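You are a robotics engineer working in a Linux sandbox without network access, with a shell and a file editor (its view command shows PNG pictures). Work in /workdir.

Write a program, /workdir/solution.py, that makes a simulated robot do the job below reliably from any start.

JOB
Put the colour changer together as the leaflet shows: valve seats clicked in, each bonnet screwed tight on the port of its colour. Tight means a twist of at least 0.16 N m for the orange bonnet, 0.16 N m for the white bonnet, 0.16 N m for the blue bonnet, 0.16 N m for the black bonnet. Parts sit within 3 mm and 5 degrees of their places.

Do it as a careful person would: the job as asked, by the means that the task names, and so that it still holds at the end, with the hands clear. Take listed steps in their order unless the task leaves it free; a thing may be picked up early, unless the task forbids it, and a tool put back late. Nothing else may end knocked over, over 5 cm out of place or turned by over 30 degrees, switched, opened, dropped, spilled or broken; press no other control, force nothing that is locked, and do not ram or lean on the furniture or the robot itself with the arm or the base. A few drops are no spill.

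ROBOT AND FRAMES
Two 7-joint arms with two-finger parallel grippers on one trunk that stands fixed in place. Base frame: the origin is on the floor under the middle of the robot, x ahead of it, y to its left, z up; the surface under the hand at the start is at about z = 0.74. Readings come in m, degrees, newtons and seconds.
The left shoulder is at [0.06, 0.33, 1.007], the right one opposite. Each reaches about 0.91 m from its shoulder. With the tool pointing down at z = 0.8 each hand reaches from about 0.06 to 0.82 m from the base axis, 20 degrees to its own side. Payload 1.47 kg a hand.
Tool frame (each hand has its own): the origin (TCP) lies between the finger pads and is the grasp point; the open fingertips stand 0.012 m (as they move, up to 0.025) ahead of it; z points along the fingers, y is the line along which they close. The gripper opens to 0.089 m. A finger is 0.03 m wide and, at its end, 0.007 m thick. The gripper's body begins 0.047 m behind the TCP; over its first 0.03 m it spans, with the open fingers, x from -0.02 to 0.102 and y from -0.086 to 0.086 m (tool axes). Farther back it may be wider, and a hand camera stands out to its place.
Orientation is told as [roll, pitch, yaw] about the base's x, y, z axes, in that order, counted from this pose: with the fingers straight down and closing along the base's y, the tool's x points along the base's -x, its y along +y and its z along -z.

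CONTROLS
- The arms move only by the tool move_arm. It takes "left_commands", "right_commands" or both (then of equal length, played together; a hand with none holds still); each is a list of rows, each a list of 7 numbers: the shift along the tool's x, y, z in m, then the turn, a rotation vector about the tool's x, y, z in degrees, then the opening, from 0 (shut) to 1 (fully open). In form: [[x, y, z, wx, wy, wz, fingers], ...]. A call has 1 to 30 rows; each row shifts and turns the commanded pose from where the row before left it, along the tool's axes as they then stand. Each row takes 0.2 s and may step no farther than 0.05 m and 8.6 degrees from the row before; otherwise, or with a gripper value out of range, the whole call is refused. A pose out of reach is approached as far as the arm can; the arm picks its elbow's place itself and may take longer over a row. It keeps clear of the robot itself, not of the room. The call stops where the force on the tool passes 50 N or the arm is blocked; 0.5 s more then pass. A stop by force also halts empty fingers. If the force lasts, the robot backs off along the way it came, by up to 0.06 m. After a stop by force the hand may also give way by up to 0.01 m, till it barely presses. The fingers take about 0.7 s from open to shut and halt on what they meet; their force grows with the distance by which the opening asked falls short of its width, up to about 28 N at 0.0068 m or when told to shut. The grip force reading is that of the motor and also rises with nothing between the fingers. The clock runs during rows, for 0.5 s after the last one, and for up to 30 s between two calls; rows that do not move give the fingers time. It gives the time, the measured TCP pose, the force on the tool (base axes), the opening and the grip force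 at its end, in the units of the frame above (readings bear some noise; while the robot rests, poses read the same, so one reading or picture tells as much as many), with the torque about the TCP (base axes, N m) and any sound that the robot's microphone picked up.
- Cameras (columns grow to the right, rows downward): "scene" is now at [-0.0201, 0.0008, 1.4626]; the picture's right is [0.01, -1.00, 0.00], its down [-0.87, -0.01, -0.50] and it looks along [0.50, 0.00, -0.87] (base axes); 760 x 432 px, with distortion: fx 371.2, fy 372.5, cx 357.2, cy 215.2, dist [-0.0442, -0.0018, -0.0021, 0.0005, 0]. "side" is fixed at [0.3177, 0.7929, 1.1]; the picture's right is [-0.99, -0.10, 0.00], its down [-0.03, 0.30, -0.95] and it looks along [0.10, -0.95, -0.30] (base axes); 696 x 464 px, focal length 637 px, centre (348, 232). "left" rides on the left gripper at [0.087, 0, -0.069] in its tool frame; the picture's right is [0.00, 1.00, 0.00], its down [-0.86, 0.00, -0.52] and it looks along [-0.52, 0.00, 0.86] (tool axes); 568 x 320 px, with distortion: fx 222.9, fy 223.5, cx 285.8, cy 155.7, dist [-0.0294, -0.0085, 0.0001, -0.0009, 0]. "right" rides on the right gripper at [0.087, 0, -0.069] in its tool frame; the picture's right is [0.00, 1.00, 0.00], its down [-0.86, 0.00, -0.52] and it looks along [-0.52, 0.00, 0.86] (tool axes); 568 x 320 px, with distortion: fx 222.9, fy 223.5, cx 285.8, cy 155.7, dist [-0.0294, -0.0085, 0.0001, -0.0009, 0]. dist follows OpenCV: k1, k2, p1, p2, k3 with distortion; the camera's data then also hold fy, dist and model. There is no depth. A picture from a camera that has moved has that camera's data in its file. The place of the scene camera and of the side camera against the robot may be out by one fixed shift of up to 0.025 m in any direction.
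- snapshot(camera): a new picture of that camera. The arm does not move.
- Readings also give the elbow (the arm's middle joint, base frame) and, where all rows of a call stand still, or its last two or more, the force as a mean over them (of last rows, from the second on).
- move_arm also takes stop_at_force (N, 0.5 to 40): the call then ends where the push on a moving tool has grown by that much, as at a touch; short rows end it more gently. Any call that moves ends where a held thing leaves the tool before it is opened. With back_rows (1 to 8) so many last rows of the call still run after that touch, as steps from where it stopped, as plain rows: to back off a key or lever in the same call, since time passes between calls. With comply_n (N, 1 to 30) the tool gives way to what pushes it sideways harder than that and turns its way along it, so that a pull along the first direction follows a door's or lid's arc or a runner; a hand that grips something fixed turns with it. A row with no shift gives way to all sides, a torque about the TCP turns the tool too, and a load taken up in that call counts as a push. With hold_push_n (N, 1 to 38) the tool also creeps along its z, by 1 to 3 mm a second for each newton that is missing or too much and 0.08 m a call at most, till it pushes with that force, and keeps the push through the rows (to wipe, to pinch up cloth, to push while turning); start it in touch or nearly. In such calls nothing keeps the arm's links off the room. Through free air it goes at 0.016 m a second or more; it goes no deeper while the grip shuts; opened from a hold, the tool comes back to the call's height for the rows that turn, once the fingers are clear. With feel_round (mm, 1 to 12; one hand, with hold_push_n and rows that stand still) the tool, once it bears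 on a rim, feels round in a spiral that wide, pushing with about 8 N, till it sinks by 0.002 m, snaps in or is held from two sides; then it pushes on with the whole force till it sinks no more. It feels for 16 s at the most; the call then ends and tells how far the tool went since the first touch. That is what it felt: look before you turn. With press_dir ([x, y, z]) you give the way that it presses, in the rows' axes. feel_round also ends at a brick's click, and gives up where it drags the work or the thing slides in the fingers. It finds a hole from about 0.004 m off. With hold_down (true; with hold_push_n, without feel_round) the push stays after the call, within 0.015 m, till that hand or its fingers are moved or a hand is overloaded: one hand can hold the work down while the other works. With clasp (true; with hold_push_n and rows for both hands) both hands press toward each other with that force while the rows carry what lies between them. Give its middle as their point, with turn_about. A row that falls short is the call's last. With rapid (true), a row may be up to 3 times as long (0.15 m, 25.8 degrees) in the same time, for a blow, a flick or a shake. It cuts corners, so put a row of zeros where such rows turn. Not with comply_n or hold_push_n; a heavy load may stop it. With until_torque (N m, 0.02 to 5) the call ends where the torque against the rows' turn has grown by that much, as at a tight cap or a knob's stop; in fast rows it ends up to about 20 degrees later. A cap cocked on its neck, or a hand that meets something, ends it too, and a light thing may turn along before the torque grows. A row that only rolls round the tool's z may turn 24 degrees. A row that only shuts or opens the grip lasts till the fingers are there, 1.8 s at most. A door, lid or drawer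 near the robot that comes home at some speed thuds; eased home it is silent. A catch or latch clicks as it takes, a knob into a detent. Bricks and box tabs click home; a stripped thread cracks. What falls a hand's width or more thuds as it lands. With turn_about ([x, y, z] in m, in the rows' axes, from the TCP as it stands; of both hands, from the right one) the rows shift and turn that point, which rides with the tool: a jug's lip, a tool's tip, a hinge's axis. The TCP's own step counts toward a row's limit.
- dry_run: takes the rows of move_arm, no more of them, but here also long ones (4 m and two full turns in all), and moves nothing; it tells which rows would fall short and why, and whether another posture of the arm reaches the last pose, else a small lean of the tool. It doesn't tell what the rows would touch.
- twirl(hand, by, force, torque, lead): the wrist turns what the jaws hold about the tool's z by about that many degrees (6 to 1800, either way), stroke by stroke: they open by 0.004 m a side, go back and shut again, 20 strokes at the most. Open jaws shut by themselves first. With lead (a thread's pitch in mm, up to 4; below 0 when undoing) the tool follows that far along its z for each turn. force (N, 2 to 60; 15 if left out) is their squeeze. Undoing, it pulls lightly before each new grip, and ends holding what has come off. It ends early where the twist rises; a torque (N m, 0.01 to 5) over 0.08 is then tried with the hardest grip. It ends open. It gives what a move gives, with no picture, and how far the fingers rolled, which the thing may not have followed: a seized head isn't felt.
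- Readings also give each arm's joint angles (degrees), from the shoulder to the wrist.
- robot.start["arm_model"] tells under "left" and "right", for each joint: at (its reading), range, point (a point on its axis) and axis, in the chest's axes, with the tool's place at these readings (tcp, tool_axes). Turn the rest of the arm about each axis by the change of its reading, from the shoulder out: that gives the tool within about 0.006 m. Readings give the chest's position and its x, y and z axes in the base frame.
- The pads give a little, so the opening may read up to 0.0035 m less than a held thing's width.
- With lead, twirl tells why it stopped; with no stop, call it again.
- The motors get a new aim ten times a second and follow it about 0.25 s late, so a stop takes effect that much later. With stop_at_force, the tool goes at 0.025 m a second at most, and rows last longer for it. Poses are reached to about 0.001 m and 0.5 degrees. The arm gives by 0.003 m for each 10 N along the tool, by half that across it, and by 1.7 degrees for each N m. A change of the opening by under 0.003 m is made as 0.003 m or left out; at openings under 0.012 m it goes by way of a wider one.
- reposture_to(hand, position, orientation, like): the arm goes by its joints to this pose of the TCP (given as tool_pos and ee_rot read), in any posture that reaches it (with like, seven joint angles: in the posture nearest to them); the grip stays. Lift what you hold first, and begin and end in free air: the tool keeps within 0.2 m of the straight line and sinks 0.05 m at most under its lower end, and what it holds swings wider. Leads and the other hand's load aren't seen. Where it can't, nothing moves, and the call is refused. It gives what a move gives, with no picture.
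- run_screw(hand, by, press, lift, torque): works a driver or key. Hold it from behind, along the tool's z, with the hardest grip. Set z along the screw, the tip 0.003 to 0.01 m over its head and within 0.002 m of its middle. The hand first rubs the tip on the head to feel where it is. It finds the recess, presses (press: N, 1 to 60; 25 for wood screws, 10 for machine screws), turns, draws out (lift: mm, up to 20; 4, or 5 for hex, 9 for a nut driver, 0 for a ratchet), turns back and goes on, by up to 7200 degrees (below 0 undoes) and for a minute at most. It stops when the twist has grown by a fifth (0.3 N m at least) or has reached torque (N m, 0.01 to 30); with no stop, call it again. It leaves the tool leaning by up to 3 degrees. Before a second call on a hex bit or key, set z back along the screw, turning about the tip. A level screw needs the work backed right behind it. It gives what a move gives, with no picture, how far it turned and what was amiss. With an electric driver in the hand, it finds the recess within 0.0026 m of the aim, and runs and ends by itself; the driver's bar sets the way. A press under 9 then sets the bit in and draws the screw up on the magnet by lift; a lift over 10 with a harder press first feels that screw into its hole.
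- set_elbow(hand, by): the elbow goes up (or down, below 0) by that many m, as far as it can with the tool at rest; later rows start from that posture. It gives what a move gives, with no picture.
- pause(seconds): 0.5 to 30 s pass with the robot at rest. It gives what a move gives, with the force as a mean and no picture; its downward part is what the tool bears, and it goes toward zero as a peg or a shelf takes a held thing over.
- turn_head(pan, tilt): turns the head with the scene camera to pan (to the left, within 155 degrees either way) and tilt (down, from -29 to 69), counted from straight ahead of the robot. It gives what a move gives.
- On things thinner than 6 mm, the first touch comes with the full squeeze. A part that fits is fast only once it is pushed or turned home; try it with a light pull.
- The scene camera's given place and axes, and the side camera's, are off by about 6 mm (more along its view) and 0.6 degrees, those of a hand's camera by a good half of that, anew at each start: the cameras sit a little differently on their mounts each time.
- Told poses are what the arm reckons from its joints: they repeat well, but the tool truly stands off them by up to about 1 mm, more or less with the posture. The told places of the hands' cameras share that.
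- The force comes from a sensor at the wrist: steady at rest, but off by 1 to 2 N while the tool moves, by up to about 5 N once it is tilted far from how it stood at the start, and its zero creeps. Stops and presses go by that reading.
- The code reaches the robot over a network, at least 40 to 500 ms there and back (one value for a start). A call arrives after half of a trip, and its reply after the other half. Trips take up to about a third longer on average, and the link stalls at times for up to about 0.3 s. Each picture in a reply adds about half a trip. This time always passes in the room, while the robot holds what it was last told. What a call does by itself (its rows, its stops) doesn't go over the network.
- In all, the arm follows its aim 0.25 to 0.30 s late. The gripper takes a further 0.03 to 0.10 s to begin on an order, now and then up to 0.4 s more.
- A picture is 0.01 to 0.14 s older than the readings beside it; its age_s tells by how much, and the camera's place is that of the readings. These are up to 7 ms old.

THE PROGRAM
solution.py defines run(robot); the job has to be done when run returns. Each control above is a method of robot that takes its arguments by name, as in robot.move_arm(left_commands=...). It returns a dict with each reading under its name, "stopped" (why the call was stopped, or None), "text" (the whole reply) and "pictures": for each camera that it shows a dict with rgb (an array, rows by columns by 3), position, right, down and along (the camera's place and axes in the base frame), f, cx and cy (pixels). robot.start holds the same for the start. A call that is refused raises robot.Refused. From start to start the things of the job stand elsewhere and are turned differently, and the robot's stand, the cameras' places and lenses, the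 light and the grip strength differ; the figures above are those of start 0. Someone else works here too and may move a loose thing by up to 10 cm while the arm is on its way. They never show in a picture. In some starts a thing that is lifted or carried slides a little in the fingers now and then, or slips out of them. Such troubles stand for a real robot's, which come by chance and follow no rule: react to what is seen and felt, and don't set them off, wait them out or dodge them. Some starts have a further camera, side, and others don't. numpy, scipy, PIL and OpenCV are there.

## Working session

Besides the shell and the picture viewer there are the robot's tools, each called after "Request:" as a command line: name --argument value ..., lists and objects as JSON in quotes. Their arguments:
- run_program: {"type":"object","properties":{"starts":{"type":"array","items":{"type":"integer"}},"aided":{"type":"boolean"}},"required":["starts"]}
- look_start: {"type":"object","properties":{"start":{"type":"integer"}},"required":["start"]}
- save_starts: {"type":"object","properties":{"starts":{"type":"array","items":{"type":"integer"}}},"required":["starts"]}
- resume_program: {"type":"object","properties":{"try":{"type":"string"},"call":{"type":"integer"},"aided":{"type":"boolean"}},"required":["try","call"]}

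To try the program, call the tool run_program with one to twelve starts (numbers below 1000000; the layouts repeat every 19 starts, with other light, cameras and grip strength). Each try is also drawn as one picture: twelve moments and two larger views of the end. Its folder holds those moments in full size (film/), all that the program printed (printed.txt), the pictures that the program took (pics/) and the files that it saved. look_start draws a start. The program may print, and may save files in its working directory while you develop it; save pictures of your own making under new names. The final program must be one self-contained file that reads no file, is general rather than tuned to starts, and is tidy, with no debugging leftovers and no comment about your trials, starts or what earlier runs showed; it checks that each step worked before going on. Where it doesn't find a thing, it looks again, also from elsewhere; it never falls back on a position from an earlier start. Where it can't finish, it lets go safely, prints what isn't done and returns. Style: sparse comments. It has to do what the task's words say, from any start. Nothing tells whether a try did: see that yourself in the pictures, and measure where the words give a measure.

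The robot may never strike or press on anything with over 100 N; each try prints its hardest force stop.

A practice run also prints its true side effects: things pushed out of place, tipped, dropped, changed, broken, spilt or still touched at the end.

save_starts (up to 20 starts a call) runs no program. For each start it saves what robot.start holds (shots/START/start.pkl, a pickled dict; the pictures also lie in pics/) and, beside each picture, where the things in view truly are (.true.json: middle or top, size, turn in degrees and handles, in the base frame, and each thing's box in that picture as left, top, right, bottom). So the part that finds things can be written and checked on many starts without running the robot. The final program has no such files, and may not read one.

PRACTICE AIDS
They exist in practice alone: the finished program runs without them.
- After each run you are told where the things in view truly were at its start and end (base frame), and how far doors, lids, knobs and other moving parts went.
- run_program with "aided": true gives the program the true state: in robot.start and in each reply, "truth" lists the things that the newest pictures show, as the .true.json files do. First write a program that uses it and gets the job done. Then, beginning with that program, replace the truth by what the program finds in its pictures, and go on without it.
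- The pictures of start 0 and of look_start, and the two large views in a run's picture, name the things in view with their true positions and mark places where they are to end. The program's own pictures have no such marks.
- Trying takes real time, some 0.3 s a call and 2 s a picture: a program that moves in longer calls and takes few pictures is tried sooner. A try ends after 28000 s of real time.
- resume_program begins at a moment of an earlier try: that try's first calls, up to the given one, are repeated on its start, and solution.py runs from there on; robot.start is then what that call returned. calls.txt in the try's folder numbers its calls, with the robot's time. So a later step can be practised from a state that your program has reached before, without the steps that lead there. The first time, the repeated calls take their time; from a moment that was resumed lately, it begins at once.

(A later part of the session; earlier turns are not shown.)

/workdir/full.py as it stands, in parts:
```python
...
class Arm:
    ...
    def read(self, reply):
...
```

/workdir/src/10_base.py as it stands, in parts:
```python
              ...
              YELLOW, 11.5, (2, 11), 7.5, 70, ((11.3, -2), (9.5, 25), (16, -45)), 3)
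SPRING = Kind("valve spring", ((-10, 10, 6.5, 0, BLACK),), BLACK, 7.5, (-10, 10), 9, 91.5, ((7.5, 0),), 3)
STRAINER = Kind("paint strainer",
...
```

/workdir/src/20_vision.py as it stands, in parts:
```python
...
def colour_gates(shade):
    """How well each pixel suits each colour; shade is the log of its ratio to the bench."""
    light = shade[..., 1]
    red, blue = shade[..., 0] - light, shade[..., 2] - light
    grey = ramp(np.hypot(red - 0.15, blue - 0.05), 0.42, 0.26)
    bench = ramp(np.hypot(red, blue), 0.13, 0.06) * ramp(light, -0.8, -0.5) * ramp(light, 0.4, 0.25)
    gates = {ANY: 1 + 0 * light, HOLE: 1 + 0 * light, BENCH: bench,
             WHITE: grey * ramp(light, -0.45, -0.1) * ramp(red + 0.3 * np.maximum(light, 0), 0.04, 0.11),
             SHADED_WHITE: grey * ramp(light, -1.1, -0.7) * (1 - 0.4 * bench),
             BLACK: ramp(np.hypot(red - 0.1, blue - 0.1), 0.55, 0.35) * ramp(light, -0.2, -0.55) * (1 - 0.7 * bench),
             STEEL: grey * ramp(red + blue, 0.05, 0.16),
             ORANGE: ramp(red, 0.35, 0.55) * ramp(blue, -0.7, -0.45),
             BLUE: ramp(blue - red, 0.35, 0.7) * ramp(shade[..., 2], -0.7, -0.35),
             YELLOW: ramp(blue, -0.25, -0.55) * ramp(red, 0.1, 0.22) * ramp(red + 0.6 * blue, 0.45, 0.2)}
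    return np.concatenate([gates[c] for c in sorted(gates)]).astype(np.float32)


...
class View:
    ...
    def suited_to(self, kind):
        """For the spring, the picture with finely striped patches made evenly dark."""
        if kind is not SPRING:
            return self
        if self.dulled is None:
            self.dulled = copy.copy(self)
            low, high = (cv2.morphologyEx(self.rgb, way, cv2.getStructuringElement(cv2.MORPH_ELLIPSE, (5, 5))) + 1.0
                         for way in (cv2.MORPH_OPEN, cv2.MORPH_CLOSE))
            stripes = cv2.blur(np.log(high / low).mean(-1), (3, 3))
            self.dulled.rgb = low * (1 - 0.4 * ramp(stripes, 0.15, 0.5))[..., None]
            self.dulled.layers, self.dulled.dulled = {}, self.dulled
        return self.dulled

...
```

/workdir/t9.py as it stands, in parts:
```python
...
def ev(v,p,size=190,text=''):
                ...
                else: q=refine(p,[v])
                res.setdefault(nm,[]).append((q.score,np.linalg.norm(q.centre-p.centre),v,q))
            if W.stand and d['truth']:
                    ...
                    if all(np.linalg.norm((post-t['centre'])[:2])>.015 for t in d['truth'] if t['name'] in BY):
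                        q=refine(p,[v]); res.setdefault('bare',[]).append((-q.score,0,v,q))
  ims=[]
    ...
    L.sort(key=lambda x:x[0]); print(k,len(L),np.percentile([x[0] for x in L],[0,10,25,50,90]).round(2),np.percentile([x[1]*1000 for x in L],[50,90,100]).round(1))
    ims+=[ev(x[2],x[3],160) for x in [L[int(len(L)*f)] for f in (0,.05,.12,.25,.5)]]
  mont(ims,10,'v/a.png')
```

View /workdir/v/a.png

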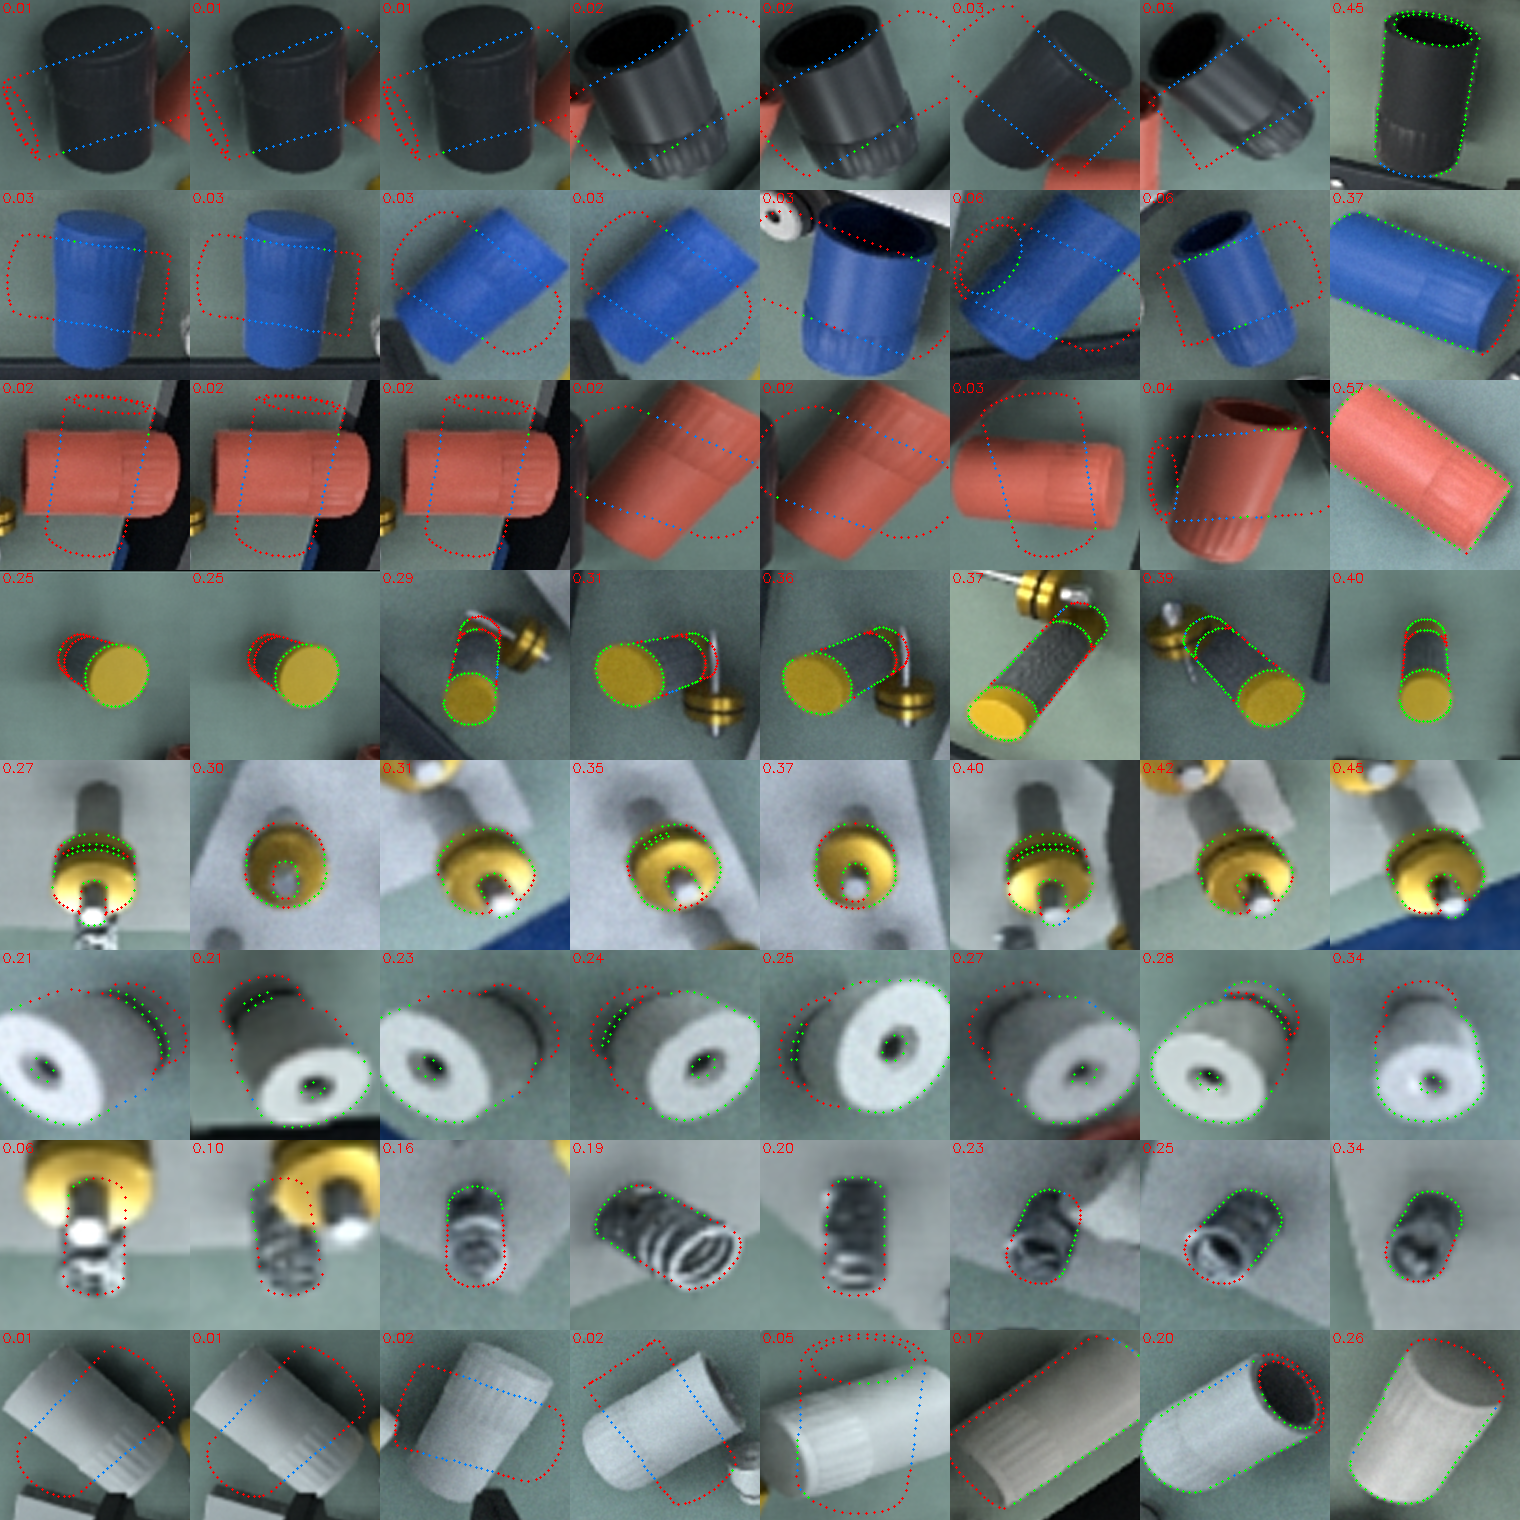

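```bash
cd /workdir; free -m | head -2; python3 - <<'EOF'
s=open('t9.py').read()
s=s.replace("np.linalg.norm(q.centre-p.centre),v,q))","np.linalg.norm(q.centre-p.centre),ev(v,q,150)))").replace("(-q.score,0,v,q)","(-q.score,0,ev(v,q,150))").replace("ev(x[2],x[3],160)","x[2]")
open('t9.py','w').write(s)
EOF
rm v/a.png; time python3 t9.py
```

```text
               total        used        free      shared  buff/cache   available
Mem:            3984         326        3623          13         252        3657
bare 111 [-0.4  -0.26 -0.12 -0.07 -0.03] [0. 0. 0.]
black bonnet 13 [0.38 0.42 0.43 0.5  0.57] [1.  1.4 1.8]
blue bonnet 19 [0.26 0.28 0.33 0.38 0.64] [1.3 2.3 3.6]
orange bonnet 13 [0.57 0.58 0.6  0.61 0.74] [1.  2.2 2.3]
paint strainer 24 [0.27 0.32 0.39 0.41 0.46] [0.8 1.7 2.9]
paint strainer lying 17 [0.35 0.39 0.44 0.48 0.54] [1.4 5.3 6.2]
piston needle 104 [0.29 0.36 0.41 0.46 0.55] [0.8 1.2 1.9]
piston needle lying 59 [0.21 0.25 0.3  0.36 0.45] [ 1.7 14.3 43.1]
valve seat 66 [0.34 0.4  0.41 0.44 0.51] [0.7 1.4 2. ]
valve seat lying 26 [0.14 0.23 0.32 0.35 0.43] [ 1.1 11.  17.1]
valve spring 117 [0.12 0.2  0.26 0.36 0.56] [0.9 2.1 4. ]
valve spring lying 45 [0.15 0.23 0.31 0.38 0.57] [1.6 5.2 8.8]
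white bonnet 23 [0.28 0.31 0.34 0.36 0.4 ] [1.2 1.4 1.6]
real	0m53.912s
user	0m54.739s
sys	0m0.921s
```

View /workdir/v/a.png

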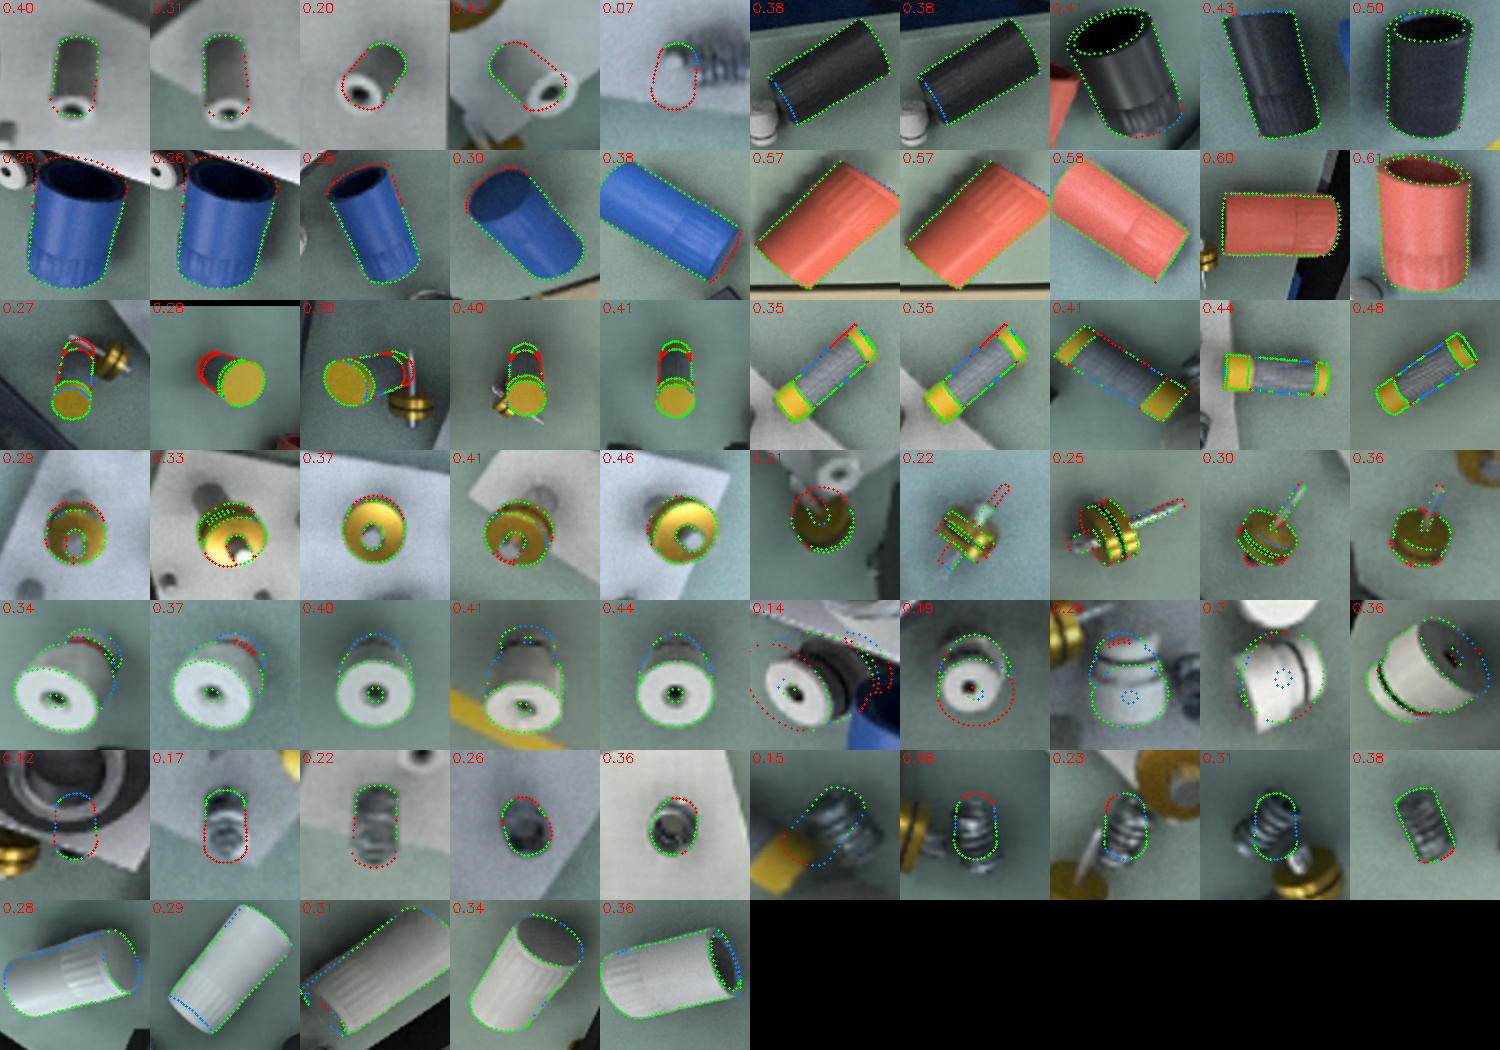

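```bash
cd /workdir; sed -i 's/ramp(shade\[..., 2\], -0.7, -0.35)/ramp(shade[..., 2], -1.5, -0.9)/; s/(1 - 0.4 \* ramp(stripes, 0.15, 0.5))/(1 - 0.6 * ramp(stripes, 0.12, 0.4))/' src/20_vision.py; sed -i 's/((-10, 10, 6.5, 0, BLACK),)/((-10, 10, 7, 0, BLACK),)/' src/10_base.py; python3 t9.py | grep -E 'bare|blue|spring'; python3 -c "
import cv2;a=cv2.imread('v/a.png');import numpy as np;cv2.imwrite('v/b.png',np.vstack([a[:300],a[750:900]]))"; ls runs; grep -c . runs/013*/calls.txt; tail -32 runs/012*/calls.txt | cut -c1-200
```

```text
bare 111 [-0.34 -0.19 -0.11 -0.07 -0.03] [0. 0. 0.]
blue bonnet 19 [0.26 0.32 0.38 0.48 0.64] [1.1 2.2 3.3]
valve spring 117 [0.1  0.18 0.22 0.26 0.46] [1.1 2.2 3.8]
valve spring lying 45 [0.2  0.26 0.32 0.41 0.54] [1.8 4.1 5.7]
002_start4
003_start0
004_start0
005_start0
006_start0
007_start0
008_start0
009_start0
010_start0
011_start0
012_start0
013_start0
014_start1
014_start2
014_start3
014_start4
014_start5
014_start6
014_start7
014_start8
015_start4
016_start0
017_start11
017_start14
017_start2
017_start3
017_start5
017_start8
96
4 11.5 s move_arm
5 13.5 s move_arm
6 14.7 s move_arm
7 15.9 s move_arm
8 19.1 s move_arm
9 24.3 s move_arm
10 25.5 s move_arm
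11 26.7 s move_arm
12 26.9 s snapshot
13 29.1 s move_arm
14 32.0 s move_arm
15 33.6 s move_arm
16 34.6 s move_arm
17 35.6 s move_arm
18 37.0 s move_arm
19 38.1 s move_arm
20 40.5 s move_arm
21 41.5 s move_arm
22 42.5 s move_arm
23 43.5 s move_arm
24 45.7 s move_arm
25 46.0 s snapshot
26 64.2 s twirl
27 64.4 s snapshot
28 82.7 s twirl
29 83.0 s snapshot
30 101.6 s twirl
31 101.9 s snapshot
32 120.6 s twirl
33 120.8 s snapshot
34 139.0 s twirl
35 139.3 s snapshot
```

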